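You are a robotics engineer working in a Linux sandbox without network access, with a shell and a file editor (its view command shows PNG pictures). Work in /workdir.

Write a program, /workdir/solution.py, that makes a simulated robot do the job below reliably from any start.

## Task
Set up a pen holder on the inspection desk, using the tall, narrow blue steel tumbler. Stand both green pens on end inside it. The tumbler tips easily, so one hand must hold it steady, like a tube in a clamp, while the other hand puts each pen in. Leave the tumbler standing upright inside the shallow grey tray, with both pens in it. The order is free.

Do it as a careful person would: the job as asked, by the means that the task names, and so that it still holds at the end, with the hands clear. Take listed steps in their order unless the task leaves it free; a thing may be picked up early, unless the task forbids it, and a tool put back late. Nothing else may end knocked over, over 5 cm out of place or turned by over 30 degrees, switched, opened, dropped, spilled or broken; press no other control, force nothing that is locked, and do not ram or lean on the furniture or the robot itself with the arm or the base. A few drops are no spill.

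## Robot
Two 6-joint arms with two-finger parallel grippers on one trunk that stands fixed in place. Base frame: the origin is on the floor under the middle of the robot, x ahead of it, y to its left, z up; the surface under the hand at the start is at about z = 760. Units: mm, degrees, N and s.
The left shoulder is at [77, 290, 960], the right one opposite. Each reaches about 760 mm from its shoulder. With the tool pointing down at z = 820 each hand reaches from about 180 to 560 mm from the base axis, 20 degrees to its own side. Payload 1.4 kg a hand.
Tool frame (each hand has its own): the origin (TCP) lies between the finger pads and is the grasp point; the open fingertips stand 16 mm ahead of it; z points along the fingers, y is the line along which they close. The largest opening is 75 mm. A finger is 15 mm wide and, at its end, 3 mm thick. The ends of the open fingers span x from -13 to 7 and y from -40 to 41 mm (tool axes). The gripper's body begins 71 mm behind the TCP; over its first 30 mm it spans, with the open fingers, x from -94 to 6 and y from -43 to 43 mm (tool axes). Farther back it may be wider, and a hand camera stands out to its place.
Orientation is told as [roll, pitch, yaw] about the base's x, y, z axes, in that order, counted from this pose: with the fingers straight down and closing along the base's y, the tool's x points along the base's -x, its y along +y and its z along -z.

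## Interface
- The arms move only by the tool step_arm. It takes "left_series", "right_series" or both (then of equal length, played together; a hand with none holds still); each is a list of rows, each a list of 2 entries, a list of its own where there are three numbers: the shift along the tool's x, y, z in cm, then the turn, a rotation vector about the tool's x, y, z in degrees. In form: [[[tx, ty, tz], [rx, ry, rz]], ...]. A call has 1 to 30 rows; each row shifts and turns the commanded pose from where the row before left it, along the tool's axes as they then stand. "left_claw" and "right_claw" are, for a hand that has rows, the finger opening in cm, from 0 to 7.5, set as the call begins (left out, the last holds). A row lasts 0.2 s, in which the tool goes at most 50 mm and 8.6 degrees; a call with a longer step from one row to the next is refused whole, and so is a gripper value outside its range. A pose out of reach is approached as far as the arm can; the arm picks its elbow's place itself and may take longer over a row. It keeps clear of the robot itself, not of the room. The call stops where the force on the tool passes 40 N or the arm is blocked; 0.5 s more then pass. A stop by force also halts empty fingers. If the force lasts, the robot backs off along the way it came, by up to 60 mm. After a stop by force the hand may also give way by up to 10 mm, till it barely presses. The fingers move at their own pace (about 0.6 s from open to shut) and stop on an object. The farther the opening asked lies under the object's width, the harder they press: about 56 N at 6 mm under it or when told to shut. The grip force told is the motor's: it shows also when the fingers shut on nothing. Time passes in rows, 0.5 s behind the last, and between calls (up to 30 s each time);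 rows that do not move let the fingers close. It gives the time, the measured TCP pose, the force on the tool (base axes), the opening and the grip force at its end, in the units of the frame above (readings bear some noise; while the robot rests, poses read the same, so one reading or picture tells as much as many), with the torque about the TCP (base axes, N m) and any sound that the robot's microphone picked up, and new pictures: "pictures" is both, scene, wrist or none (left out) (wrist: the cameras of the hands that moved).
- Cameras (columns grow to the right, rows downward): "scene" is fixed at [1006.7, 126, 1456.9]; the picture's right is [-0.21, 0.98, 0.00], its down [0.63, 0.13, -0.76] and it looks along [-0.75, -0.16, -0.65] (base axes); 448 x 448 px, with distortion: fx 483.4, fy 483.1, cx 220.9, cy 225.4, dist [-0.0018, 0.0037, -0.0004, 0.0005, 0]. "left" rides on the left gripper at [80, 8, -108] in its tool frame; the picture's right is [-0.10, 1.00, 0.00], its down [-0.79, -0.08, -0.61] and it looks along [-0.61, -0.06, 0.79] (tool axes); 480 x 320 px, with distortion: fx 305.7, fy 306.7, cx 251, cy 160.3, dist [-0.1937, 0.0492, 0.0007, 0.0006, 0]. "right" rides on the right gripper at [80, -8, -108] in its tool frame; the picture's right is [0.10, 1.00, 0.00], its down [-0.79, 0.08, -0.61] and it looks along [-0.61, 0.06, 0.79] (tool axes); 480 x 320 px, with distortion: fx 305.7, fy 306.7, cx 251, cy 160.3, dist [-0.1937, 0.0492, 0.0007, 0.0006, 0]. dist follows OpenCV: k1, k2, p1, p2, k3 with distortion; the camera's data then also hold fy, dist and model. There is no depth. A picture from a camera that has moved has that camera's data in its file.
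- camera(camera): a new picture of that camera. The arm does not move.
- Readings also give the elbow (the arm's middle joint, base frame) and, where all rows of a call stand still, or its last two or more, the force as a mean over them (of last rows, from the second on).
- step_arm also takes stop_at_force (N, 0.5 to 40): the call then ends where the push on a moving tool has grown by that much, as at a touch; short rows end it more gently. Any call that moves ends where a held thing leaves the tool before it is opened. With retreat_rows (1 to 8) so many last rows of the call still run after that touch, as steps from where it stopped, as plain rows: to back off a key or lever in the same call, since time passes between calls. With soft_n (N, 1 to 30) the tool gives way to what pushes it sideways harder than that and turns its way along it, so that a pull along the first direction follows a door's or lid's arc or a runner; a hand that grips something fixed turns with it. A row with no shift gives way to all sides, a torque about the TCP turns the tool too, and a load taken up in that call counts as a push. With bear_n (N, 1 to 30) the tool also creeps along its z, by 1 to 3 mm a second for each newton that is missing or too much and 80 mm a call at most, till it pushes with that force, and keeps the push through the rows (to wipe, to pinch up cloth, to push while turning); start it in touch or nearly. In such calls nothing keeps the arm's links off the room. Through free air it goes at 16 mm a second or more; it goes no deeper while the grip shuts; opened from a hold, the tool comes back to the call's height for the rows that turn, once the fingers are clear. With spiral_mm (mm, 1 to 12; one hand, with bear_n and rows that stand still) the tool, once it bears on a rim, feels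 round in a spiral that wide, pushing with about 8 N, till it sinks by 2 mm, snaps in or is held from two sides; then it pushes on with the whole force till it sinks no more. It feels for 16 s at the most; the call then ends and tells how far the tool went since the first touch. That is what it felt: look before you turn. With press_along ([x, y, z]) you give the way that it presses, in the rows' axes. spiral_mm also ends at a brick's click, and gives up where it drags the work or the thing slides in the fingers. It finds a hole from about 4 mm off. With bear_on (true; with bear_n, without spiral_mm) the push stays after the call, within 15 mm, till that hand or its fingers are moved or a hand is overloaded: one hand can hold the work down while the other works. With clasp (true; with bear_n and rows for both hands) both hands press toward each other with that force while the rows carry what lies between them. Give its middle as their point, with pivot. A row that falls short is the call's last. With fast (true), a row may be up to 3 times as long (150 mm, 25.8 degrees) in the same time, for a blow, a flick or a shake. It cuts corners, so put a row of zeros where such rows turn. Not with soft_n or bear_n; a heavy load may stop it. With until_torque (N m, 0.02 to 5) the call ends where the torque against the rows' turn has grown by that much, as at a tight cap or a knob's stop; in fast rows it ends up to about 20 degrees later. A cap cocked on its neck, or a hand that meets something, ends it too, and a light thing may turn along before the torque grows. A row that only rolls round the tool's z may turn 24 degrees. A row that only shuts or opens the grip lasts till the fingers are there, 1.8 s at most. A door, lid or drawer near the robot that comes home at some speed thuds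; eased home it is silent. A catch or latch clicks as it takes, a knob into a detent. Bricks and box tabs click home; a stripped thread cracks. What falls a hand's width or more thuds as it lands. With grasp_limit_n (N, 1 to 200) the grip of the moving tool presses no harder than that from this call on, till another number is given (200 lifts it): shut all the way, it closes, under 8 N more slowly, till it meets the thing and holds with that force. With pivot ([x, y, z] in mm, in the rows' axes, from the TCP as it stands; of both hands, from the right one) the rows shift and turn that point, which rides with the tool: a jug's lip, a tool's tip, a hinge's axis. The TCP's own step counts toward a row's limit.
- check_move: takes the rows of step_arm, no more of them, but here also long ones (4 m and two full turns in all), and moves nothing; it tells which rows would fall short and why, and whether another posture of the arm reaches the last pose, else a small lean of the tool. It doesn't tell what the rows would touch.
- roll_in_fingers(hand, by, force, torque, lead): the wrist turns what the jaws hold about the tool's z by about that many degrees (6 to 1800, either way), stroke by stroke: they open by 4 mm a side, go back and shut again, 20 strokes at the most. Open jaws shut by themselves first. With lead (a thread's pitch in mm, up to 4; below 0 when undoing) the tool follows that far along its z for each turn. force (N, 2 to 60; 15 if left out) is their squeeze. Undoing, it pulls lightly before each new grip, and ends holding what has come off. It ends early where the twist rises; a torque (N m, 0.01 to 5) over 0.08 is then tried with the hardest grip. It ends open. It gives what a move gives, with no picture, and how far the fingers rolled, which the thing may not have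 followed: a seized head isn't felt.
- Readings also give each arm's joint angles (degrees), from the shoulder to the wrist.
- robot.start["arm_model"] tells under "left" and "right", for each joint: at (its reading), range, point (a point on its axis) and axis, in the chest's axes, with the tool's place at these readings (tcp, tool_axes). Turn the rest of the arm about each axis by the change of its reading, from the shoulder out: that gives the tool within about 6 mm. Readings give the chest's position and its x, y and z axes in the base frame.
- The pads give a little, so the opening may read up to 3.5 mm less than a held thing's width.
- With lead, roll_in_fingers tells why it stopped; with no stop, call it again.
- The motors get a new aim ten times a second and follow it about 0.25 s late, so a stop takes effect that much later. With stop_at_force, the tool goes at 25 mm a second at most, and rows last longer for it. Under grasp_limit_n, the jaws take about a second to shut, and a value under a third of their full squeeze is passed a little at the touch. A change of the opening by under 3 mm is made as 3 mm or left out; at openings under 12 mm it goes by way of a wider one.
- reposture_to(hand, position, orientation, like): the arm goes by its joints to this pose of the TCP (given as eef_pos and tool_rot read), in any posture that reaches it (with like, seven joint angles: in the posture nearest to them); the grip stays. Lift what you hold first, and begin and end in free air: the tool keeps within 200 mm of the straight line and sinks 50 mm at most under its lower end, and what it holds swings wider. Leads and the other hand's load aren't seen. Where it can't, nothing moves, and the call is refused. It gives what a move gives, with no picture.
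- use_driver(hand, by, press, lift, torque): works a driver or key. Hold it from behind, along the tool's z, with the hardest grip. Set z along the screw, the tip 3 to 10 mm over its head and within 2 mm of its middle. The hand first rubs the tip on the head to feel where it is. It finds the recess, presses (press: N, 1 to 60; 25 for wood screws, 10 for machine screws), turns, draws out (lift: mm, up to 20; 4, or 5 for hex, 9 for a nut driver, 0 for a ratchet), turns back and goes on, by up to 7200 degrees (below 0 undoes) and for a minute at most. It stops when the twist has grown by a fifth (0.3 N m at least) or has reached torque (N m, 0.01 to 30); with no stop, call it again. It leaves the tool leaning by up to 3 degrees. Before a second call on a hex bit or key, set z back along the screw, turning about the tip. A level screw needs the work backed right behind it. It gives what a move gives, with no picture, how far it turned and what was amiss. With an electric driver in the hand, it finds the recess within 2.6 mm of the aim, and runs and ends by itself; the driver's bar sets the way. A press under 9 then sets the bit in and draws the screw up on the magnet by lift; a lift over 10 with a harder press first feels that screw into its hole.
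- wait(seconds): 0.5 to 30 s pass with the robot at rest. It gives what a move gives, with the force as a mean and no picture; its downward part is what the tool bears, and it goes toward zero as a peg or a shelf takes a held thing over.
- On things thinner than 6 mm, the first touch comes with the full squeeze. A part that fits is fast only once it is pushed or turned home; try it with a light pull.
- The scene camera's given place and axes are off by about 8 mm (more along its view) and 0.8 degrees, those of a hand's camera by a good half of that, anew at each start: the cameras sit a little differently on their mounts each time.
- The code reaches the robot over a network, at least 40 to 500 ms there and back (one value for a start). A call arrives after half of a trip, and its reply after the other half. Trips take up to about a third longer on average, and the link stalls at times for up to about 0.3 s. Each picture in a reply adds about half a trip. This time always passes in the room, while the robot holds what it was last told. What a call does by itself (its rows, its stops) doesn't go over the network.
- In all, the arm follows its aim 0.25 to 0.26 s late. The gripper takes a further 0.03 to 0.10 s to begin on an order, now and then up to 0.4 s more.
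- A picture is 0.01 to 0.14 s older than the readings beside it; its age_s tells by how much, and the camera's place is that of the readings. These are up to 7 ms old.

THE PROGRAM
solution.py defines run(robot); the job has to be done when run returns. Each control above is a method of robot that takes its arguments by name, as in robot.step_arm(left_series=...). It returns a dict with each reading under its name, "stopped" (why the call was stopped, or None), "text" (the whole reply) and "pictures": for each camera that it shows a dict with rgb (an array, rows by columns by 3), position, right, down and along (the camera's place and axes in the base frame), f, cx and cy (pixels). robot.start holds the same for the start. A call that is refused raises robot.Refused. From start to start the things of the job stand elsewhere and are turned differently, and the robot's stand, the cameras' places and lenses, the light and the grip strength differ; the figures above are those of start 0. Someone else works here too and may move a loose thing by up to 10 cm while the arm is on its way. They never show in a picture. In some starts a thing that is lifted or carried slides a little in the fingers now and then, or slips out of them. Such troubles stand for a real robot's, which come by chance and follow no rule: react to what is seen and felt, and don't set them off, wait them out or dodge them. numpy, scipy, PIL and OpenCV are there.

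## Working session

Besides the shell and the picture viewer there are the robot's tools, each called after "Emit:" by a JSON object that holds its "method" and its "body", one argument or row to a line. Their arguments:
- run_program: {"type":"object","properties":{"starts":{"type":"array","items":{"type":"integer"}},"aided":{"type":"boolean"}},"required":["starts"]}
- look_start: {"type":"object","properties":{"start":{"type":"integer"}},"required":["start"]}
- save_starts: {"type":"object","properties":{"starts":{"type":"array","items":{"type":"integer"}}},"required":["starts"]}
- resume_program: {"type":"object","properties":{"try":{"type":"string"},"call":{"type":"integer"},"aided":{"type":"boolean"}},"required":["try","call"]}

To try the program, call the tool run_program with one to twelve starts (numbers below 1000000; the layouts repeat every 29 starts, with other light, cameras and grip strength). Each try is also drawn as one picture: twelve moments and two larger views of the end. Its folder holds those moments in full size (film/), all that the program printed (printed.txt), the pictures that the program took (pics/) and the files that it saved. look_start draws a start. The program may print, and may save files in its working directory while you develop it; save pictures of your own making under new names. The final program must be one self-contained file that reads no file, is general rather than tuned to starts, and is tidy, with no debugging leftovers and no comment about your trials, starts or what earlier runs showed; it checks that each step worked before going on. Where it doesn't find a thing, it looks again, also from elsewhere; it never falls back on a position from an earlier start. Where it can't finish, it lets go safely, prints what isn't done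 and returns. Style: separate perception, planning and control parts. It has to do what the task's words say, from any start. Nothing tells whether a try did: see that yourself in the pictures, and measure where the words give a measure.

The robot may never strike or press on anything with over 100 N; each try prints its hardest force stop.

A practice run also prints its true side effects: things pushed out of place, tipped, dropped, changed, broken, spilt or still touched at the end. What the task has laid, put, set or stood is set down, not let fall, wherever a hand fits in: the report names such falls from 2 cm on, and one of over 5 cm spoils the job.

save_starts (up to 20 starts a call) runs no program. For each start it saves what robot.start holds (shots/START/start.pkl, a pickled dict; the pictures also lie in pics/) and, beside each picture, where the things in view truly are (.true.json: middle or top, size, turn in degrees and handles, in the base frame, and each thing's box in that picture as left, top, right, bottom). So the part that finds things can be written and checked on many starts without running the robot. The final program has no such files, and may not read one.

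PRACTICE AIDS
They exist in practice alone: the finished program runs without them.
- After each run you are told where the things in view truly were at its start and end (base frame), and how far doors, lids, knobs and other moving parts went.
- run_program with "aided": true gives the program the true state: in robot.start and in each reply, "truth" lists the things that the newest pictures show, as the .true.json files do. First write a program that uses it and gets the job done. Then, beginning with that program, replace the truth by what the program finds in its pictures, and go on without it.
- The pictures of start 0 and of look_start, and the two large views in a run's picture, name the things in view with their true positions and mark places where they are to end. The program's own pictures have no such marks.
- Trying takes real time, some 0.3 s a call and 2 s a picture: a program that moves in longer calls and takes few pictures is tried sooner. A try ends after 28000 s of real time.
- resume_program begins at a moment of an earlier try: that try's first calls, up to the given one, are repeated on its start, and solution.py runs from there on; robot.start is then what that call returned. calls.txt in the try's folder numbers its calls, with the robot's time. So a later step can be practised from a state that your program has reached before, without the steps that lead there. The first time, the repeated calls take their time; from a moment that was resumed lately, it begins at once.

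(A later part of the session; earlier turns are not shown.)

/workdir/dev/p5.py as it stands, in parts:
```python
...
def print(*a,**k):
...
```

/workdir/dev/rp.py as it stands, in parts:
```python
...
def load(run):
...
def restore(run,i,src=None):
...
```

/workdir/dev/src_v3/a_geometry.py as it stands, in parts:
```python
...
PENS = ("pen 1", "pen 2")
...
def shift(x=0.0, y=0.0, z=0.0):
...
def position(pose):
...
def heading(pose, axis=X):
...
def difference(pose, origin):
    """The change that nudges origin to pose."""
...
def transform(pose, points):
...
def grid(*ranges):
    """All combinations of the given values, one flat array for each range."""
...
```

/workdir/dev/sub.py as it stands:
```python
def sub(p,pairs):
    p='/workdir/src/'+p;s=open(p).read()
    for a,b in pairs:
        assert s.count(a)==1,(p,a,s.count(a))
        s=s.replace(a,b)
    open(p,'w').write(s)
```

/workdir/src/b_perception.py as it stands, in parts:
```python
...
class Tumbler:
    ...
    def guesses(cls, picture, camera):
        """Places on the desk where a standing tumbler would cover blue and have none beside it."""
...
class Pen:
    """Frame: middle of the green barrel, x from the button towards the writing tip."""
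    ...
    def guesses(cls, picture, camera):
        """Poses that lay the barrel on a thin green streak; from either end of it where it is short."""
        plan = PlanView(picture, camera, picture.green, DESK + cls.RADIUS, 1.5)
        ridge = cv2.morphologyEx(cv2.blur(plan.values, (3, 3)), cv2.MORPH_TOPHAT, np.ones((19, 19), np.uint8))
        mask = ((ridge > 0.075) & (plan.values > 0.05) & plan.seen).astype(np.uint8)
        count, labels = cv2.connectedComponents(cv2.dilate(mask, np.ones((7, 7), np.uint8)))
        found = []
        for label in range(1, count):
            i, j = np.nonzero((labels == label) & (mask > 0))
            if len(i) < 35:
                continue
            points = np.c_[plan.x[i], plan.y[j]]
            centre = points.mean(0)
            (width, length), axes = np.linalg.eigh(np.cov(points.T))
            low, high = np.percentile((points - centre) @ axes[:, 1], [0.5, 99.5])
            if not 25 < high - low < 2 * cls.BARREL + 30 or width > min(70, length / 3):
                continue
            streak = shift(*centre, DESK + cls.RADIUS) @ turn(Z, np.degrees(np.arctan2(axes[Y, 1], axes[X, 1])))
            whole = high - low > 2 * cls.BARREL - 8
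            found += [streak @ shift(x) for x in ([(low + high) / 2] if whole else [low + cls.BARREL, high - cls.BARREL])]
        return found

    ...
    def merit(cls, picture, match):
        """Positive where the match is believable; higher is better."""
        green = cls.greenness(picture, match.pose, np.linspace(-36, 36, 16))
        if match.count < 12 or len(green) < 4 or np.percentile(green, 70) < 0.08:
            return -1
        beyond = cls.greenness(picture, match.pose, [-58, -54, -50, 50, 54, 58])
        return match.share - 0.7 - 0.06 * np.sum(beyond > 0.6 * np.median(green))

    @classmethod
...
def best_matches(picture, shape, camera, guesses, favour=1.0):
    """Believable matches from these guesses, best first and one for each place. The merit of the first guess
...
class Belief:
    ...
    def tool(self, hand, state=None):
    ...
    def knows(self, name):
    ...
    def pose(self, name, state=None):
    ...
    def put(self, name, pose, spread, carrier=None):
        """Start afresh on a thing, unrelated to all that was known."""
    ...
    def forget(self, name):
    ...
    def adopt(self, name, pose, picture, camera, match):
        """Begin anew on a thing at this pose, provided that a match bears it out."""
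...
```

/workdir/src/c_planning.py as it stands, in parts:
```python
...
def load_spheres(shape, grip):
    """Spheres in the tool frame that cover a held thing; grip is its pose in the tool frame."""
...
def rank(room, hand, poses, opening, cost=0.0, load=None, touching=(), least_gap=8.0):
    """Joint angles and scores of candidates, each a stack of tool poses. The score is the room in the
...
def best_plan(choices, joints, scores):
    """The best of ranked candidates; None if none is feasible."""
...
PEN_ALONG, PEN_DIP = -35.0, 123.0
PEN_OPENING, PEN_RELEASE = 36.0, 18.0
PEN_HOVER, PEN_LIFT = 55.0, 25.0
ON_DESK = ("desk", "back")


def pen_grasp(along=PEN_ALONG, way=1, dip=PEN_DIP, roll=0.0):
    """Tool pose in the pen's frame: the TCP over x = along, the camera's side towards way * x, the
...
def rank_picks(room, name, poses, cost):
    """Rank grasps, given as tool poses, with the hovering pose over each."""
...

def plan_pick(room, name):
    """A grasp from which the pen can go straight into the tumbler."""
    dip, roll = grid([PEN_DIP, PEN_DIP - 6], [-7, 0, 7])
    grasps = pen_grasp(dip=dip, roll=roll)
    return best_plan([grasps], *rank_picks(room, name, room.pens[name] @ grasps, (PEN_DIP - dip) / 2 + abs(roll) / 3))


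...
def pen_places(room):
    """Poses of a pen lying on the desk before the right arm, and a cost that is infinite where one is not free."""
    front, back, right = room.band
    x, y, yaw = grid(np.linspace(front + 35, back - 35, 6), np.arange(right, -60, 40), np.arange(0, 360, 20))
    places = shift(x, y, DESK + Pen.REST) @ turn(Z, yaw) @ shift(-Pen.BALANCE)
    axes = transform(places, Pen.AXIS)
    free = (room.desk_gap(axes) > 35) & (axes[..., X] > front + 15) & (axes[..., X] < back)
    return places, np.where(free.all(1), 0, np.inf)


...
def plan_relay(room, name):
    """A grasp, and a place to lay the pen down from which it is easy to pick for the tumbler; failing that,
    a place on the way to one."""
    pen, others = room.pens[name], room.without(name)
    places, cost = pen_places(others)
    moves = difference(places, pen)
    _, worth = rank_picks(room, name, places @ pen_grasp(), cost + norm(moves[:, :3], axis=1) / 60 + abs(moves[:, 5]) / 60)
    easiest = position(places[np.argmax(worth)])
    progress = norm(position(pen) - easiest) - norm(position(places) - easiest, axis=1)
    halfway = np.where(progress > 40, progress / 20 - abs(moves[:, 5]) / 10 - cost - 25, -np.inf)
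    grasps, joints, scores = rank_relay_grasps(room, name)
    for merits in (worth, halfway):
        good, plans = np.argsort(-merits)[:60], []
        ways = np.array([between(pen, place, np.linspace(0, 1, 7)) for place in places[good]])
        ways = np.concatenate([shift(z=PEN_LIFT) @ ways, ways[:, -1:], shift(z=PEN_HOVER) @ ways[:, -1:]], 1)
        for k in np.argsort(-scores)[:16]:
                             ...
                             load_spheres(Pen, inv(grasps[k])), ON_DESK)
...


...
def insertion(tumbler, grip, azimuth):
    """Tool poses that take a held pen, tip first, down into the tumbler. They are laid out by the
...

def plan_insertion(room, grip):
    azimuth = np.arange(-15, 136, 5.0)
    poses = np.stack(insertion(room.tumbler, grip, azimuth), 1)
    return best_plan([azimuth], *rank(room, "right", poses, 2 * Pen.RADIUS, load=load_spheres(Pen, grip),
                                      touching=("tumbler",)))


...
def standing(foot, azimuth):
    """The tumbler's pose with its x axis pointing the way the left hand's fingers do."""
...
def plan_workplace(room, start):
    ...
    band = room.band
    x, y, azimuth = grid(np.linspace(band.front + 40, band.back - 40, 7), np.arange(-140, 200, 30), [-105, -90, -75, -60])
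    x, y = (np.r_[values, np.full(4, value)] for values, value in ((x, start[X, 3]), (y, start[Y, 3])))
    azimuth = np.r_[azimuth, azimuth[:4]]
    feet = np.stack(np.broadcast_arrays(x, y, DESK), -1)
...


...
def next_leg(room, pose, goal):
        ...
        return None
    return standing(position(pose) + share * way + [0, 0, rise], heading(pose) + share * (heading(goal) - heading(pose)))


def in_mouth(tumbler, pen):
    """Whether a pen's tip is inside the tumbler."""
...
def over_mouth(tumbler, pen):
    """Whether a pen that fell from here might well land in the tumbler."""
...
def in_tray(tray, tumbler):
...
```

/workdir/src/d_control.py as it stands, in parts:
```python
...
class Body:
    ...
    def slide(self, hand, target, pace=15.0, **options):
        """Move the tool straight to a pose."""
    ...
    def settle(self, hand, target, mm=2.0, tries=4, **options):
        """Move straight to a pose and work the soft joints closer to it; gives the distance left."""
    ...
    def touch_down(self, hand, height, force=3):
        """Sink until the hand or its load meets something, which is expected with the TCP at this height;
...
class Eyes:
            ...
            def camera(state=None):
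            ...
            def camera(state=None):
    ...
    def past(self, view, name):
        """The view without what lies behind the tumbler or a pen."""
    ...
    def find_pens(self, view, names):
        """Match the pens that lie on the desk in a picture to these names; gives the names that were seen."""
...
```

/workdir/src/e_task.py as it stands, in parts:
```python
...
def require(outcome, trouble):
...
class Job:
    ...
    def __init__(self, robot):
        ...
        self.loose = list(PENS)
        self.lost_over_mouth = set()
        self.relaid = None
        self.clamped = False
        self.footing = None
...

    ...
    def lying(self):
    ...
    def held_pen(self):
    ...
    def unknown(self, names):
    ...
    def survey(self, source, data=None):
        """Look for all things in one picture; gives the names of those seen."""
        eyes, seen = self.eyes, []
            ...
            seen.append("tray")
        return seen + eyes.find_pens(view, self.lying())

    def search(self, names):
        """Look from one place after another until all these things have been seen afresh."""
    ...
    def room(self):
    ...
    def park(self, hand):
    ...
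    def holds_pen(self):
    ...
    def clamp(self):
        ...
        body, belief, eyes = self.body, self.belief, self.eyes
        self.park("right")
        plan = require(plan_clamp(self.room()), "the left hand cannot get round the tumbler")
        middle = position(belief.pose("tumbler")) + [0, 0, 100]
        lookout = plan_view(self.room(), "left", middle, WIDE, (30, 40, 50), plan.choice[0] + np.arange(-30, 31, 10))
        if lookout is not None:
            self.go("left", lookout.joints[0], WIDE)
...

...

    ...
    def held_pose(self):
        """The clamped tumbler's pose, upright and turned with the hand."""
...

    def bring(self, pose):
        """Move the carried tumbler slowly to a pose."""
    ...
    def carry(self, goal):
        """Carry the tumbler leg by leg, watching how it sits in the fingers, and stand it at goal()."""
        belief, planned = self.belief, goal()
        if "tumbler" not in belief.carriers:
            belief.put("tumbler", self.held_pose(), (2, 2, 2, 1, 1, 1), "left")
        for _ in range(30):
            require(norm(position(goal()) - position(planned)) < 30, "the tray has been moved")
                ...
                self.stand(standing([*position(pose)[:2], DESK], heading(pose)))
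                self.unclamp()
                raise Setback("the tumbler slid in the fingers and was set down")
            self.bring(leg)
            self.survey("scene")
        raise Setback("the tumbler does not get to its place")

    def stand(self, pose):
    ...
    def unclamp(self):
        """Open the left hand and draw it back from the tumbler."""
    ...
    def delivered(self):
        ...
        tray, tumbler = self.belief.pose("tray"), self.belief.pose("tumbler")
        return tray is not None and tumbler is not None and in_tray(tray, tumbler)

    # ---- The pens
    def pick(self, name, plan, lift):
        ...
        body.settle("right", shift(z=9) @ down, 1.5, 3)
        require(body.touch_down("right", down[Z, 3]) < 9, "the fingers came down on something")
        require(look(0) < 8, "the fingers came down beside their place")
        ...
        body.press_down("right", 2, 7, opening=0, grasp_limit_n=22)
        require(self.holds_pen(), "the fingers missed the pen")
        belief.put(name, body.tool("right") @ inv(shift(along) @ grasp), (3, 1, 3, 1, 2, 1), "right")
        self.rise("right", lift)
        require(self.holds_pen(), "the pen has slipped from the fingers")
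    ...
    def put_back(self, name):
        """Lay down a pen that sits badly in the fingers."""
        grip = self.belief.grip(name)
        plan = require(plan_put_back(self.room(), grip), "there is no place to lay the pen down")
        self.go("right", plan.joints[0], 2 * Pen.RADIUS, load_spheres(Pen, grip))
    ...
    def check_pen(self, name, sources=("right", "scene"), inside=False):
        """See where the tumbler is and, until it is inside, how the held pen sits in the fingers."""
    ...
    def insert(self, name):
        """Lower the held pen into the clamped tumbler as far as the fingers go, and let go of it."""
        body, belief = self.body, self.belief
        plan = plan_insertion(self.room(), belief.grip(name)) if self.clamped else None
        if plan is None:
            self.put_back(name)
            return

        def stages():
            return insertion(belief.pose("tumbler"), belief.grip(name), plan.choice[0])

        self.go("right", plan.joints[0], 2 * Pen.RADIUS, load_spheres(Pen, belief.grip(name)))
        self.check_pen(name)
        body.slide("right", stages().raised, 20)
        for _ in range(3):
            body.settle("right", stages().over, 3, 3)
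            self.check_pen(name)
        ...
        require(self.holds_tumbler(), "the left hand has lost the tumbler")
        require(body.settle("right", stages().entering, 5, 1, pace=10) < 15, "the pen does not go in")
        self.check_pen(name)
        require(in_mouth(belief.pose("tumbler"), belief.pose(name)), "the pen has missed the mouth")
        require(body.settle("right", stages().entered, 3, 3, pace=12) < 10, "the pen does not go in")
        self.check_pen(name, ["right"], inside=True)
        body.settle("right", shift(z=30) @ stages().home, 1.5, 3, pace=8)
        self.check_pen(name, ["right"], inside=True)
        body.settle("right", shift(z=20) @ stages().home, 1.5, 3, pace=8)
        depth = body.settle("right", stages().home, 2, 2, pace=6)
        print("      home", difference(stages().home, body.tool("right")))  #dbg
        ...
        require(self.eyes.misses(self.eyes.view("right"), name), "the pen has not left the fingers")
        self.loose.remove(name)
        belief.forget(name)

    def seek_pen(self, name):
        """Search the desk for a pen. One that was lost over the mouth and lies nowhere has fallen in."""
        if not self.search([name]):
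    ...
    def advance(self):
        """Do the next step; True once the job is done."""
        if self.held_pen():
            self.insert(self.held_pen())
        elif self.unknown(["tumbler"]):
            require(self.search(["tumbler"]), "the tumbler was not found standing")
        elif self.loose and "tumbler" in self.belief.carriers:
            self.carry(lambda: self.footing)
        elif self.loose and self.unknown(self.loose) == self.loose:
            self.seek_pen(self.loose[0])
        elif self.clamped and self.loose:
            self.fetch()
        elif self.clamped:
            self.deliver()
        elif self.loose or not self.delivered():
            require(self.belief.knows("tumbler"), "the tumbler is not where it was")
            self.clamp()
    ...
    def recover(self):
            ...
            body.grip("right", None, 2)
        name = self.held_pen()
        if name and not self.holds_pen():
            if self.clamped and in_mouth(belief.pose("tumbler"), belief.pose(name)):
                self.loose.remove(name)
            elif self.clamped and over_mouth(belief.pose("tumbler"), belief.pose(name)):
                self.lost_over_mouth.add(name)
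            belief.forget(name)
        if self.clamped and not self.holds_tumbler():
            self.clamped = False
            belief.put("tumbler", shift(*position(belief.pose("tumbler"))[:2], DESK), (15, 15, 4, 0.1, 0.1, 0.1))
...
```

View /workdir/pics/m1.png

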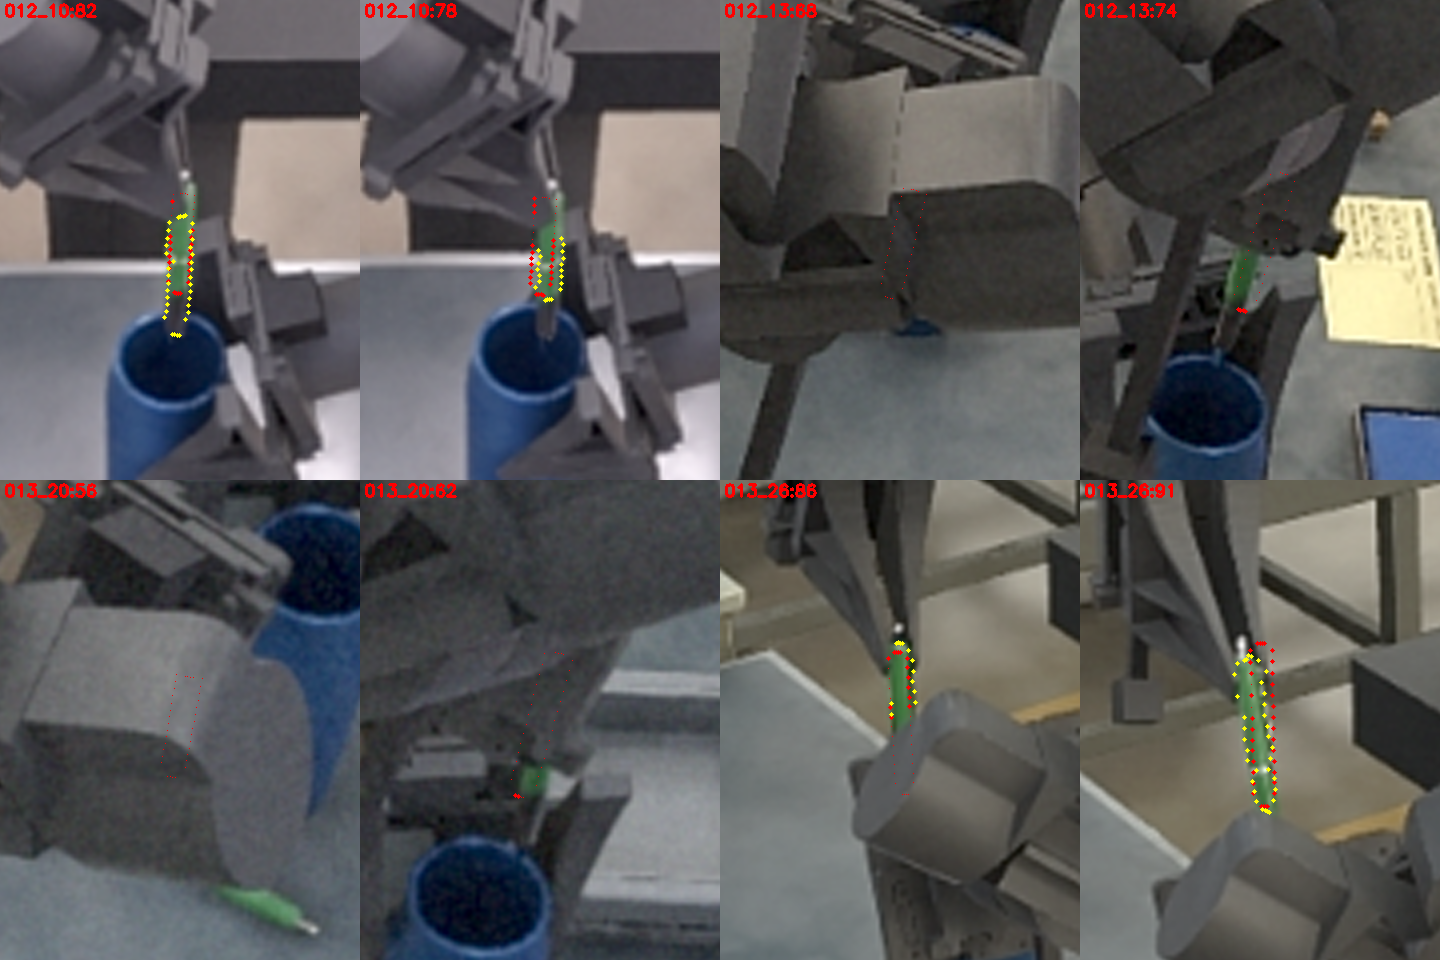

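```bash
cd /workdir; export OMP_NUM_THREADS=1 OPENBLAS_NUM_THREADS=1
python3 - <<'E'
exec(open('/workdir/dev/sub.py').read())
sub('b_perception.py',[
('''        return match.share - 0.7 - 0.06 * np.sum(beyond > 0.6 * np.median(green))
''','''        pale = np.mean(green < 0.25 * np.percentile(green, 70))
        return match.share - 0.7 - 0.06 * np.sum(beyond > 0.6 * np.median(green)) - 0.4 * pale
'''),
('''            found += [streak @ shift(x) for x in ([(low + high) / 2] if whole else [low + cls.BARREL, high - cls.BARREL])]
''','''            middles = [(low + high) / 2] if whole else [low + cls.BARREL, high - cls.BARREL]
            found += [streak @ shift(middle) for middle in middles]
'''),
])
sub('c_planning.py',[
('''def plan_pick(room, name):
    """A grasp from which the pen can go straight into the tumbler."""
    dip, roll = grid([PEN_DIP, PEN_DIP - 6], [-7, 0, 7])
    grasps = pen_grasp(dip=dip, roll=roll)
    return best_plan([grasps], *rank_picks(room, name, room.pens[name] @ grasps, (PEN_DIP - dip) / 2 + abs(roll) / 3))
''','''def edge_cost(room, pens):
    """The cost of lifting pens that lie close to the desk's front edge."""
    return np.maximum(room.band.front + 70 - transform(pens, Pen.AXIS)[..., X].min(-1), 0) / 2.5


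def plan_pick(room, name):
    """A grasp from which the pen can go straight into the tumbler."""
    dip, roll = grid([PEN_DIP, PEN_DIP - 6], [-7, 0, 7])
    pen, grasps = room.pens[name], pen_grasp(dip=dip, roll=roll)
    cost = (PEN_DIP - dip) / 2 + abs(roll) / 3 + edge_cost(room, pen)
    return best_plan([grasps], *rank_picks(room, name, pen @ grasps, cost))
'''),
('''    """Poses of a pen lying on the desk before the right arm, and a cost that is infinite where one is not free."""''',
 '''    """Poses of a pen lying on the desk before the right arm, and their cost: infinite where one is not free."""'''),
('''    return places, np.where(free.all(1), 0, np.inf)''','''    return places, np.where(free.all(1), edge_cost(room, places), np.inf)'''),
('''    _, worth = rank_picks(room, name, places @ pen_grasp(), cost + norm(moves[:, :3], axis=1) / 60 + abs(moves[:, 5]) / 60)
''','''    effort = (norm(moves[:, :3], axis=1) + abs(moves[:, 5])) / 60
    _, worth = rank_picks(room, name, places @ pen_grasp(), cost + effort)
'''),
('''def plan_insertion(room, grip):
    azimuth = np.arange(-15, 136, 5.0)
    poses = np.stack(insertion(room.tumbler, grip, azimuth), 1)
    return best_plan([azimuth], *rank(room, "right", poses, 2 * Pen.RADIUS, load=load_spheres(Pen, grip),
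                                      touching=("tumbler",)))
''','''def plan_insertion(room, grip, failed=()):
    """The side from which to put a held pen in, by preference not near an azimuth at which this has failed."""
    azimuth = np.arange(-15, 136, 5.0)
    poses = np.stack(insertion(room.tumbler, grip, azimuth), 1)
    cost = sum(np.maximum(20 - abs(azimuth - other), 0) / 2 for other in failed)
    return best_plan([azimuth], *rank(room, "right", poses, 2 * Pen.RADIUS, cost, load_spheres(Pen, grip),
                                      ("tumbler",)))


def sits_well(grip, taken):
    """Whether a held pen has kept close enough to the grip in which it was taken."""
    pivot = norm(difference(grip, taken)[3:])
    return pivot < 16 and position(inv(grip))[X] < position(inv(pen_grasp() @ np.eye(4)) @ np.eye(4))[X] * 0 + pen_grasp()[X, 3] + 10
'''.replace('position(inv(pen_grasp() @ np.eye(4)) @ np.eye(4))[X] * 0 + pen_grasp()[X, 3] + 10','PEN_ALONG + 10')),
('''    x, y, azimuth = grid(np.linspace(band.front + 40, band.back - 40, 7), np.arange(-140, 200, 30), [-105, -90, -75, -60])
''','''    x, y, azimuth = grid(np.linspace(band.front + 40, band.back - 40, 7), np.arange(-140, 200, 30),
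                         [-105, -90, -75, -60])
'''),
('''    return standing(position(pose) + share * way + [0, 0, rise], heading(pose) + share * (heading(goal) - heading(pose)))
''','''    azimuth = heading(pose) + share * (heading(goal) - heading(pose))
    return standing(position(pose) + share * way + [0, 0, rise], azimuth)
'''),
])
sub('e_task.py',[
('''        self.lost_over_mouth = set()
''','''        self.lost_over_mouth = set()
        self.failed_azimuths = []
'''),
('''        """Look for all things in one picture; gives the names of those seen."""''',
 '''        """Look for all things in one picture; gives the names of those seen. A pen that was taken to be in the
        tumbler is loose again if one too many lies on the desk."""'''),
('''        return seen + eyes.find_pens(view, self.lying())
''','''        inside = [] if self.held_pen() else [name for name in PENS if name not in self.loose]
        seen += eyes.find_pens(view, self.lying() + inside)
        self.loose += [name for name in inside if name in seen]
        return seen
'''),
('''        require(body.touch_down("right", down[Z, 3]) < 9,''','''        require(body.touch_down("right", down[Z, 3]) < 14,'''),
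('''        require(self.holds_pen(), "the fingers missed the pen")
''','''        require(self.holds_pen(), "the fingers missed the pen")
        body.grip("right", 0, 2, grasp_limit_n=PEN_GRIP)
'''),
('''        """Lay down a pen that sits badly in the fingers."""
        grip = self.belief.grip(name)
''','''        """Lay the held pen down the way it was taken up; the desk straightens it if it has swung."""
        grip = self.belief.anchors[name]
        self.belief.put(name, self.body.tool("right") @ grip, Pen.CREEP, "right")
'''),
('''        plan = plan_insertion(self.room(), belief.grip(name)) if self.clamped else None
        if plan is None:
            self.put_back(name)
            return

        def stages():
            return insertion(belief.pose("tumbler"), belief.grip(name), plan.choice[0])

''','''        plan = plan_insertion(self.room(), belief.grip(name), self.failed_azimuths)
        if plan is None or not sits_well(belief.grip(name), belief.anchors[name]):
            self.put_back(name)
            return

        def stages():
            return insertion(belief.pose("tumbler"), belief.grip(name), plan.choice[0])

        def lower(pose, mm, pace):
            """Go down to a pose, but do not push on if the first move ends well short of it."""
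            require(body.settle("right", pose, mm, 1, pace=pace) < 17, "the pen does not go in")
            require(body.settle("right", pose, mm, 2, pace=pace) < 10, "the pen does not go in")

        self.failed_azimuths.append(plan.choice[0])
'''),
('''        self.check_pen(name)
        body.slide("right", stages().raised, 20)
''','''        self.check_pen(name)
        require(sits_well(belief.grip(name), belief.anchors[name]), "the pen has shifted in the fingers")
        body.slide("right", stages().raised, 20)
'''),
('''        require(body.settle("right", stages().entering, 5, 1, pace=10) < 15, "the pen does not go in")
''','''        require(sits_well(belief.grip(name), belief.anchors[name]), "the pen has shifted in the fingers")
        require(body.settle("right", stages().entering, 5, 1, pace=10) < 15, "the pen does not go in")
'''),
('''        require(body.settle("right", stages().entered, 3, 3, pace=12) < 10, "the pen does not go in")
''','''        lower(stages().entered, 3, 12)
'''),
('''        body.settle("right", shift(z=30) @ stages().home, 1.5, 3, pace=8)
''','''        lower(shift(z=30) @ stages().home, 1.5, 8)
'''),
('''        body.settle("right", shift(z=20) @ stages().home, 1.5, 3, pace=8)
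''','''        lower(shift(z=20) @ stages().home, 1.5, 8)
'''),
('''        self.loose.remove(name)
        belief.forget(name)

    def seek_pen''','''        self.loose.remove(name)
        self.failed_azimuths.clear()
        belief.forget(name)

    def seek_pen'''),
('''        if self.held_pen():
            self.insert(self.held_pen())
        elif self.unknown(["tumbler"]):
            require(self.search(["tumbler"]), "the tumbler was not found standing")
        elif self.loose and "tumbler" in self.belief.carriers:
            self.carry(lambda: self.footing)
''','''        if self.loose and "tumbler" in self.belief.carriers:
            self.carry(lambda: self.footing)
        elif self.held_pen() and self.clamped:
            self.insert(self.held_pen())
        elif self.held_pen():
            self.put_back(self.held_pen())
        elif self.unknown(["tumbler"]):
            require(self.search(["tumbler"]), "the tumbler was not found standing")
'''),
('''        elif self.loose or not self.delivered():
''','''        elif self.loose or not self.delivered():
'''),
('''        return tray is not None and tumbler is not None and in_tray(tray, tumbler)
''','''        return not self.loose and tray is not None and tumbler is not None and in_tray(tray, tumbler)
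'''),
('''        name = self.held_pen()
        if name and not self.holds_pen():
            if self.clamped and in_mouth(belief.pose("tumbler"), belief.pose(name)):
                self.loose.remove(name)
            elif self.clamped and over_mouth(belief.pose("tumbler"), belief.pose(name)):
                self.lost_over_mouth.add(name)
            belief.forget(name)
''','''        name = self.held_pen()
        at_tumbler = name and self.clamped and over_mouth(belief.pose("tumbler"), belief.pose(name))
        if name and not self.holds_pen():
            if at_tumbler and in_mouth(belief.pose("tumbler"), belief.pose(name)):
                self.loose.remove(name)
            elif at_tumbler:
                self.lost_over_mouth.add(name)
            belief.forget(name)
'''),
('''                self.unclamp()
        self.survey("scene")

    def work''','''                self.unclamp()
        if at_tumbler and self.clamped:
            self.take_up_tumbler()
        self.survey("scene")

    def work'''),
('''    def bring(self, pose):''','''    def take_up_tumbler(self):
        """From here on the tumbler goes with the left hand and may shift in it, until it has been stood anew."""
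        if "tumbler" not in self.belief.carriers:
            self.belief.put("tumbler", self.held_pose(), (2, 2, 2, 1, 1, 1), "left")

    def bring(self, pose):'''),
('''        if "tumbler" not in belief.carriers:
            belief.put("tumbler", self.held_pose(), (2, 2, 2, 1, 1, 1), "left")
        for _ in range(30):''','''        self.take_up_tumbler()
        for _ in range(30):'''),
('''        self.park("right")
        self.search(["tray"])
        require(belief.knows("tray"), "the tray was not found")
''','''        self.park("right")
        self.search(["tray"])
        require(belief.knows("tray"), "the tray was not found")
        require(not self.loose, "a pen lies beside the tumbler")
'''),
])
sub('c_planning.py',[('PEN_HOVER, PEN_LIFT = 55.0, 25.0\n','PEN_HOVER, PEN_LIFT = 55.0, 25.0\nPEN_GRIP = 45.0\n')])
E
grep -n "def sits_well" -A5 src/c_planning.py
python3 - <<'E'
exec(open('/workdir/dev/lib.py').read())
print(position(pen_grasp()))
E
cat > dev/h4.py <<'E'
# stray-pen false positives: in every logged view without a held pen, look for pens with all names vacant and compare with the truth
exec(open('/workdir/dev/rp.py').read().split("if __name__")[0])
import io,contextlib
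def one(run):
    L,S=load(run);out=[];n=0;hit=0
    for (i,src) in sorted(S):
        st=S[(i,src)]
        if any('pen' in k for k in st['carriers']) or L[i][0]!='camera': continue
        n+=1
        with contextlib.redirect_stdout(io.StringIO()):
            e,v,_=restore(run,i);b=e.belief
            for p in PENS: b.forget(p)
            b.NAMES=b.NAMES;v=e.past(v,'tumbler')
            found=[]
            for m in best_matches(v.picture,Pen,v.camera(),Pen.guesses(v.picture,v.camera())):
                keep=b.mean.copy(),b.cov.copy()
                if e.adopt(v,'pen 1',m): found.append(b.pose('pen 1'))
                b.forget('pen 1');b.mean,b.cov=keep
        true=[np.array(t['centre']) for k in range(max(i-400,0),i+1) for t in L[k][2].get('truth',[]) if t['name']=='pen' and k>i-12 and t['centre'][2]<775]
        for P in found:
            if min([norm(t-position(P)) for t in true],default=999)>45: out.append(f'{i}{src[0]} {position(P)}')
            else: hit+=1
    return f'{run} views {n} true {hit} FALSE {out}'
if __name__=='__main__':
    from multiprocessing import Pool
    for r in Pool(2).map(one,[a.split('/')[-1] for a in sys.argv[1:]],1): print(r)
E
time python3 dev/h4.py runs/008_* runs/009_* runs/012_* runs/013_*; python3 dev/p5.py | tail -8
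```

```text
287:def sits_well(grip, taken):
288-    """Whether a held pen has kept close enough to the grip in which it was taken."""
289-    pivot = norm(difference(grip, taken)[3:])
290-    return pivot < 16 and position(inv(grip))[X] < PEN_ALONG + 10
291-
292-
[-35.    0.   10.1]
008_start0 views 34 true 27 FALSE []
009_start1 views 38 true 25 FALSE []
009_start10 views 24 true 16 FALSE []
009_start2 views 46 true 45 FALSE []
009_start21 views 31 true 20 FALSE []
012_start1 views 29 true 16 FALSE []
012_start10 views 40 true 30 FALSE []
012_start13 views 45 true 26 FALSE []
012_start3 views 32 true 19 FALSE []
013_start16 views 37 true 16 FALSE []
013_start20 views 39 true 23 FALSE []
013_start22 views 31 true 20 FALSE []
013_start26 views 65 true 53 FALSE []
013_start28 views 28 true 22 FALSE []
013_start4 views 32 true 18 FALSE []
32 | tumb   1 | tray   4   1 | pen    5    0 p0.24 | pen    7   -1 p0.03
33 | tumb   2 | tray   1   0 | pen    2   -1 p0.40 | pen    1    0 p0.23
34 | tumb   9 | tray   8  -1 | pen    7   -1 p0.43 | pen    7    0 p0.45
35 | tumb   2 | tray   6  -1 | pen    6   -1 p0.20 | pen    4   -0 p0.28
36 | tumb   5 | tray MISSING | pen    4    1 p0.31 | pen    5   -0 p0.26
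37 | tumb   9 | tray   7   1 | pen    9   -0 p0.45 | pen   10    0 p0.27
38 | tumb   9 | tray   9  -0 | pen    9   -1 p0.30 | pen    8   -1 p0.34
39 | tumb   5 | tray   7   1 | pen    6   -0 p0.28 | pen    5   -1 p0.19
real	0m25.085s
user	0m45.745s
sys	0m2.671s
```

```bash
cd /workdir; export OMP_NUM_THREADS=1 OPENBLAS_NUM_THREADS=1
python3 - <<'E'
exec(open('/workdir/dev/sub.py').read())
sub('e_task.py',[
('''        """Look for all things in one picture; gives the names of those seen. A pen that was taken to be in the
        tumbler is loose again if one too many lies on the desk."""''','''        """Look for all things in one picture; gives the names of those seen. Once both pens are taken to be
        in the tumbler, any pen that is seen on the desk is loose again."""'''),
('''        inside = [] if self.held_pen() else [name for name in PENS if name not in self.loose]
        seen += eyes.find_pens(view, self.lying() + inside)
        self.loose += [name for name in inside if name in seen]
        return seen
''','''        pens = eyes.find_pens(view, self.lying() if self.loose else PENS)
        self.loose = self.loose or pens
        return seen + pens
'''),
])
E
python3 dev/p5.py | grep -c "MISSING"; python3 dev/p5.py | grep "MISSING\|WRONG\|p-\|18[0-9] p\|17[0-9] p"; python3 dev/g5.py "[0]" v | cut -c1-170; python3 build.py dev
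```

```text
3
19 | tumb   3 | tray MISSING | pen    4    0 p0.26 | pen    1   -1 p0.50
21 | tumb   4 | tray MISSING | pen    6   -2 p0.13 | pen    9   -0 p0.12
36 | tumb   5 | tray MISSING | pen    4    1 p0.31 | pen    5   -0 p0.26
0.0  | clamp -85 -10 | relay -25 | pick -6 ins 85 -9 | relay -28 | pick -7 ins 85 -9 | deliver 0 -50 -7 | 2s
1.0  | clamp -85 -11 | pick -7 ins 95 -9 | relay -24 | pick -6 ins 95 -9 | deliver 0 -30 -10 | 1s
2.0  | clamp -75 -15 | relay -36 | pick -9 ins 55 -20 | relay -40 | pick -9 ins 55 -20 | deliver 0 15 -8 | 1s
3.0  | clamp -75 -11 | relay -24 | pick -7 ins 60 -16 | relay -42 | pick -6 ins 60 -16 | deliver 0 -20 -7 | 1s
4.0  | clamp -85 -10 | relay -21 | pick -7 ins 95 -8 | relay -22 | pick -6 ins 95 -8 | deliver 0 -35 -11 | 2s
5.0  | clamp -85 -15 | pick -9 ins 60 -14 | relay -25 | pick -7 ins 60 -14 | deliver 0 -75 -8 | 1s
6.0  | clamp -65 -13 | relay -22 | pick -6 ins 90 -11 | relay -27 | pick -7 ins 90 -11 | deliver 0 -75 -8 | 2s
7.0  | clamp -85 -14 | relay -24 | pick -6 ins 75 -12 | relay -24 | pick -6 ins 75 -12 | deliver 0 -70 -7 | 3s
8.0  | clamp -85 -10 | relay -25 | pick -6 ins 70 -12 | relay -24 | pick -6 ins 70 -12 | deliver 0 -35 -7 | 2s
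9.0  | clamp -85 -10 | relay -25 | pick -7 ins 85 -10 | relay -29 | pick -6 ins 85 -10 | deliver 0 -35 -9 | 2s
10.0  | clamp -85 -10 | pick -6 ins 85 -10 | relay -22 | pick -6 ins 85 -10 | deliver 0 -50 -8 | 1s
11.0  | clamp -65 -12 | relay -23 | pick -6 ins 85 -13 | relay -26 | pick -6 ins 85 -13 | deliver 0 -35 -9 | 2s
12.0  | clamp -85 -11 | relay -22 | pick -6 ins 95 -9 | relay -31 | pick -6 ins 95 -9 | deliver 0 -30 -7 | 2s
13.0  | clamp -70 -12 | relay -32 | pick -6 ins 60 -16 | relay -40 | pick -8 ins 60 -16 | deliver 0 -45 -7 | 1s
14.0  | clamp -85 -10 | pick -11 ins 90 -7 | relay -25 | pick -6 ins 85 -9 | deliver 0 -55 -11 | 1s
15.0  | clamp -85 -10 | relay -24 | pick -6 ins 85 -10 | relay -41 | pick -6 ins 85 -10 | deliver 0 -20 -7 | 1s
16.0  | clamp -85 -10 | move [ 457.8 -110. ] -105 | relay -25 | pick -6 ins 65 -9 | relay -41 | pick -6 ins 65 -9 | deliver 0 30 -10 | 6s
17.0  | clamp -85 -11 | relay -23 | pick -7 ins 75 -12 | relay -28 | pick -6 ins 75 -12 | deliver 0 -60 -7 | 2s
18.0  | clamp -85 -10 | relay -32 | pick -7 ins 75 -12 | relay -50 | pick -7 ins 75 -12 | deliver 0 -40 -8 | 1s
19.0  | clamp -85 -15 | relay -24 | pick -6 ins 80 -11 | relay -34 | pick -6 ins 80 -11 | deliver 0 -50 -7 | 2s
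20.0  | clamp -55 -13 | relay -25 | pick -6 ins 80 -14 | move [561. -20.] -90 | relay -38 | pick -8 ins 45 -15 | deliver 0 -70 -7 | 2s
21.0  | clamp -85 -10 | pick -15 ins 70 -12 | relay -32 | pick -7 ins 70 -12 | deliver 0 15 -8 | 1s
22.0  | clamp -80 -10 | relay -28 | pick -7 ins 80 -11 | relay -32 | pick -7 ins 80 -11 | deliver 0 30 -8 | 1s
23.0  | clamp -85 -10 | relay -22 | pick -6 ins 80 -11 | relay -33 | pick -6 ins 80 -11 | deliver 0 -25 -8 | 1s
24.0  | clamp -85 -10 | relay -24 | pick -6 ins 85 -9 | relay -32 | pick -6 ins 85 -9 | deliver 0 -20 -7 | 1s
25.0  | clamp -85 -10 | relay -27 | pick -6 ins 85 -10 | relay -27 | pick -6 ins 85 -10 | deliver 0 -45 -10 | 2s
26.0  | clamp -100 -13 | relay -23 | pick -6 ins 75 -9 | relay -33 | pick -6 ins 75 -9 | deliver 0 -55 -7 | 2s
27.0  | clamp -85 -15 | relay -21 | pick -6 ins 75 -12 | relay -25 | pick -7 ins 75 -12 | deliver 0 40 -9 | 2s
28.0  | clamp -85 -15 | relay -25 | pick -7 ins 50 -17 | relay -29 | pick -7 ins 50 -17 | deliver 0 -35 -9 | 2s
29 cases; fails 0 moves 2 relays 53 clamp [-11. -15. -15.] ins [-11. -16. -20.] deliver [ -8. -10. -11.] relay [-25.  -39.6 -50. ]
1953 lines
```

Emit:
{"method": "run_program", "body": {
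  "starts": [26,10,5,6],
  "aided": true
}}

```text
start 26: the program ran to its end; ended at 416 s after 275 calls; force stops 0; side effects: none; picture: runs/014_start26/film.png
truly, at the start (base frame, mm): steel tumbler middle [459.0, -35.0, 850.0], turned -55.0 degrees; pen middle [489.0, -263.0, 765.0], turned 2.0 degrees; flask top [459.0, -35.0, 768.0], turned -55.0 degrees; pen middle [325.0, -33.0, 765.0], turned 104.0 degrees; sample tray top [421.0, 181.0, 768.0], turned -122.0 degrees; sample tray middle [421.0, 181.0, 780.0], turned -122.0 degrees; head route card middle [610.0, -100.0, 760.0], turned -87.0 degrees; ink pad middle [650.0, 50.0, 768.0], turned -90.0 degrees; cord route card middle [610.0, 230.0, 760.0], turned -90.0 degrees; qc desk right drawer middle [544.0, -198.0, 604.0], slid to 0.0 (shut 0.0, open 427.0); QC PASS stamp middle [610.0, 380.0, 799.0], turned -90.0 degrees; carbon brush middle [730.0, -210.0, 767.0], turned -93.0 degrees
truly, at the end (base frame, mm): steel tumbler middle [425.0, 169.0, 858.0], turned -21.0 degrees; flask top [425.0, 169.0, 776.0], turned -21.0 degrees; sample tray top [421.0, 181.0, 768.0], turned -122.0 degrees; sample tray middle [421.0, 181.0, 780.0], turned -122.0 degrees; QC PASS stamp middle [610.0, 380.0, 799.0], turned -90.0 degrees; cord route card middle [610.0, 230.0, 760.0], turned -90.0 degrees
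truly, parts that move: qc desk right drawer slides from 0 (shut) to 427 (open) mm: 0 at the start, 0 to 0 on the way, 0 at the end
[24] Setback: the pen is not where it was.
[100] Setback: the fingers missed the pen.
[116] Setback: the pen has been moved.
[123] Setback: the pen has been moved.
[130] Setback: the pen has been moved.
[137] Setback: the pen has been moved.
[144] Setback: the pen has been moved.
[152] Setback: the pen has been moved.
[233] Setback: the tumbler slid in the fingers and was set down.
[275] Done: both pens stand in the tumbler, and the tumbler stands in the tray.
[275] cpu 29

start 10: the program ran to its end; ended at 289 s after 182 calls; force stops 0; side effects: none; picture: runs/014_start10/film.png
truly, at the start (base frame, mm): steel tumbler middle [429.0, 4.0, 850.0], turned -140.0 degrees; pen middle [458.0, -338.0, 765.0], turned 67.0 degrees; flask top [429.0, 4.0, 768.0], turned -140.0 degrees; pen middle [312.0, -186.0, 765.0], turned 123.0 degrees; sample tray top [365.0, 286.0, 768.0], turned -147.0 degrees; sample tray middle [365.0, 286.0, 780.0], turned -147.0 degrees; head route card middle [560.0, -150.0, 760.0], turned -87.0 degrees; cord route card middle [560.0, 180.0, 760.0], turned -90.0 degrees; ink pad middle [600.0, 0.0, 768.0], turned -90.0 degrees; QC PASS stamp middle [560.0, 330.0, 799.0], turned -90.0 degrees; qc desk right drawer middle [494.0, -248.0, 604.0], slid to 0.0 (shut 0.0, open 427.0); carbon brush middle [680.0, -260.0, 767.0], turned -93.0 degrees; rocker switch middle [690.0, -180.0, 774.0], turned -102.0 degrees; ball bearing middle [700.0, -130.0, 764.0], turned -111.0 degrees; grey rag middle [632.0, -475.0, 773.0], its own corners [[604.0, -383.0, 761.0], [666.0, -465.0, 762.0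], [652.0, -588.0, 764.0], [543.0, -483.0, 762.0]], 38% lying open; carbon brush middle [720.0, -270.0, 767.0], turned -84.0 degrees
truly, at the end (base frame, mm): steel tumbler middle [372.0, 287.0, 858.0], turned -97.0 degrees; pen middle [360.0, 287.0, 844.0], turned -33.0 degrees; pen middle [372.0, 293.0, 843.0], turned -33.0 degrees; sample tray middle [365.0, 286.0, 780.0], turned -147.0 degrees; QC PASS stamp middle [560.0, 330.0, 799.0], turned -90.0 degrees; inspection form middle [630.0, 480.0, 760.0], its own corners [[521.0, 548.0, 760.0], [529.0, 401.0, 761.0], [739.0, 411.0, 760.0], [731.0, 559.0, 760.0]], 100% lying open; cord route card middle [560.0, 180.0, 760.0], turned -90.0 degrees; grey rag middle [632.0, -475.0, 773.0], its own corners [[604.0, -383.0, 761.0], [666.0, -465.0, 762.0], [652.0, -588.0, 764.0], [543.0, -483.0, 762.0]], 38% lying open; head route card middle [560.0, -150.0, 760.0], turned -87.0 degrees
truly, parts that move: qc desk right drawer slides from 0 (shut) to 427 (open) mm: 0 at the start, 0 to 0 on the way, 0 at the end
[130] Setback: the tumbler slid in the fingers and was set down.
[182] Done: both pens stand in the tumbler, and the tumbler stands in the tray.
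[182] cpu 17

start 5: the program ran to its end; ended at 313 s after 175 calls; force stops 0; side effects: none; picture: runs/014_start5/film.png
truly, at the start (base frame, mm): steel tumbler middle [518.0, 47.0, 850.0], turned -162.0 degrees; pen middle [465.0, -209.0, 765.0], turned 106.0 degrees; flask top [518.0, 47.0, 768.0], turned -162.0 degrees; pen middle [330.0, -115.0, 765.0], turned -102.0 degrees; sample tray top [427.0, 211.0, 768.0], turned 171.0 degrees; sample tray middle [427.0, 211.0, 780.0], turned 171.0 degrees; head route card middle [610.0, -50.0, 760.0], turned -87.0 degrees
truly, at the end (base frame, mm): steel tumbler middle [427.0, 212.0, 858.0], turned -152.0 degrees; pen middle [431.0, 219.0, 844.0], turned -126.0 degrees; flask top [427.0, 212.0, 776.0], turned -152.0 degrees; sample tray top [427.0, 211.0, 768.0], turned 171.0 degrees; sample tray middle [427.0, 211.0, 780.0], turned 171.0 degrees; cord route card middle [610.0, 280.0, 760.0], turned -90.0 degrees; grey rag middle [682.0, -375.0, 773.0], its own corners [[654.0, -283.0, 761.0], [716.0, -365.0, 762.0], [702.0, -488.0, 764.0], [593.0, -383.0, 762.0]], 38% lying open
truly, parts that move: qc desk left drawer slides from 0 (shut) to 427 (open) mm: 0 at the start, 0 to 0 on the way, 0 at the end; qc desk right drawer slides from 0 (shut) to 427 (open) mm: 0 at the start, 0 to 0 on the way, 0 at the end
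[27] Setback: the pen has been moved.
[175] Done: both pens stand in the tumbler, and the tumbler stands in the tray.
[175] cpu 27

start 6: the program ran to its end; ended at 396 s after 208 calls; force stops 0; side effects: none; picture: runs/014_start6/film.png
truly, at the start (base frame, mm): steel tumbler middle [371.0, 36.0, 850.0], turned 32.0 degrees; pen middle [471.0, -313.0, 765.0], turned -12.0 degrees; flask top [371.0, 36.0, 768.0], turned 32.0 degrees; pen middle [513.0, -91.0, 765.0], turned 110.0 degrees; sample tray top [449.0, 195.0, 768.0], turned 171.0 degrees; head route card middle [610.0, -100.0, 760.0], turned -87.0 degrees; sample tray middle [449.0, 195.0, 780.0], turned 171.0 degrees; QC PASS stamp middle [610.0, 380.0, 799.0], turned -90.0 degrees; ink pad middle [650.0, 50.0, 768.0], turned -90.0 degrees; qc desk right drawer middle [544.0, -198.0, 604.0], slid to 0.0 (shut 0.0, open 427.0)
truly, at the end (base frame, mm): steel tumbler middle [448.0, 198.0, 858.0], turned 22.0 degrees; pen middle [442.0, 196.0, 842.0], turned -86.0 degrees; sample tray middle [449.0, 195.0, 780.0], turned 171.0 degrees; QC PASS stamp middle [610.0, 380.0, 799.0], turned -90.0 degrees; cord route card middle [610.0, 230.0, 760.0], turned -90.0 degrees
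truly, parts that move: qc desk right drawer slides from 0 (shut) to 427 (open) mm: 0 at the start, 0 to 0 on the way, 0 at the end; qc desk left drawer slides from 0 (shut) to 427 (open) mm: 0 at the start, 0 to 0 on the way, 0 at the end
[23] Setback: the pen has been moved.
[67] Setback: the pen has shifted in the fingers.
[208] Done: both pens stand in the tumbler, and the tumbler stands in the tray.
[208] cpu 21
```

```bash
cd /workdir && ls && wc -l src/*.py && ls runs | tail -20
```

```text
build.py
dev
mont.py
pics
runs
shots
solution.py
src
start0
summ.py
summ2.py
  172 src/a_geometry.py
  601 src/b_perception.py
  425 src/c_planning.py
  252 src/d_control.py
  468 src/e_task.py
 1918 total
009_start1
009_start10
009_start2
009_start21
010_start1
011_start1
012_start1
012_start10
012_start13
012_start3
013_start16
013_start20
013_start22
013_start26
013_start28
013_start4
014_start10
014_start26
014_start5
014_start6
```

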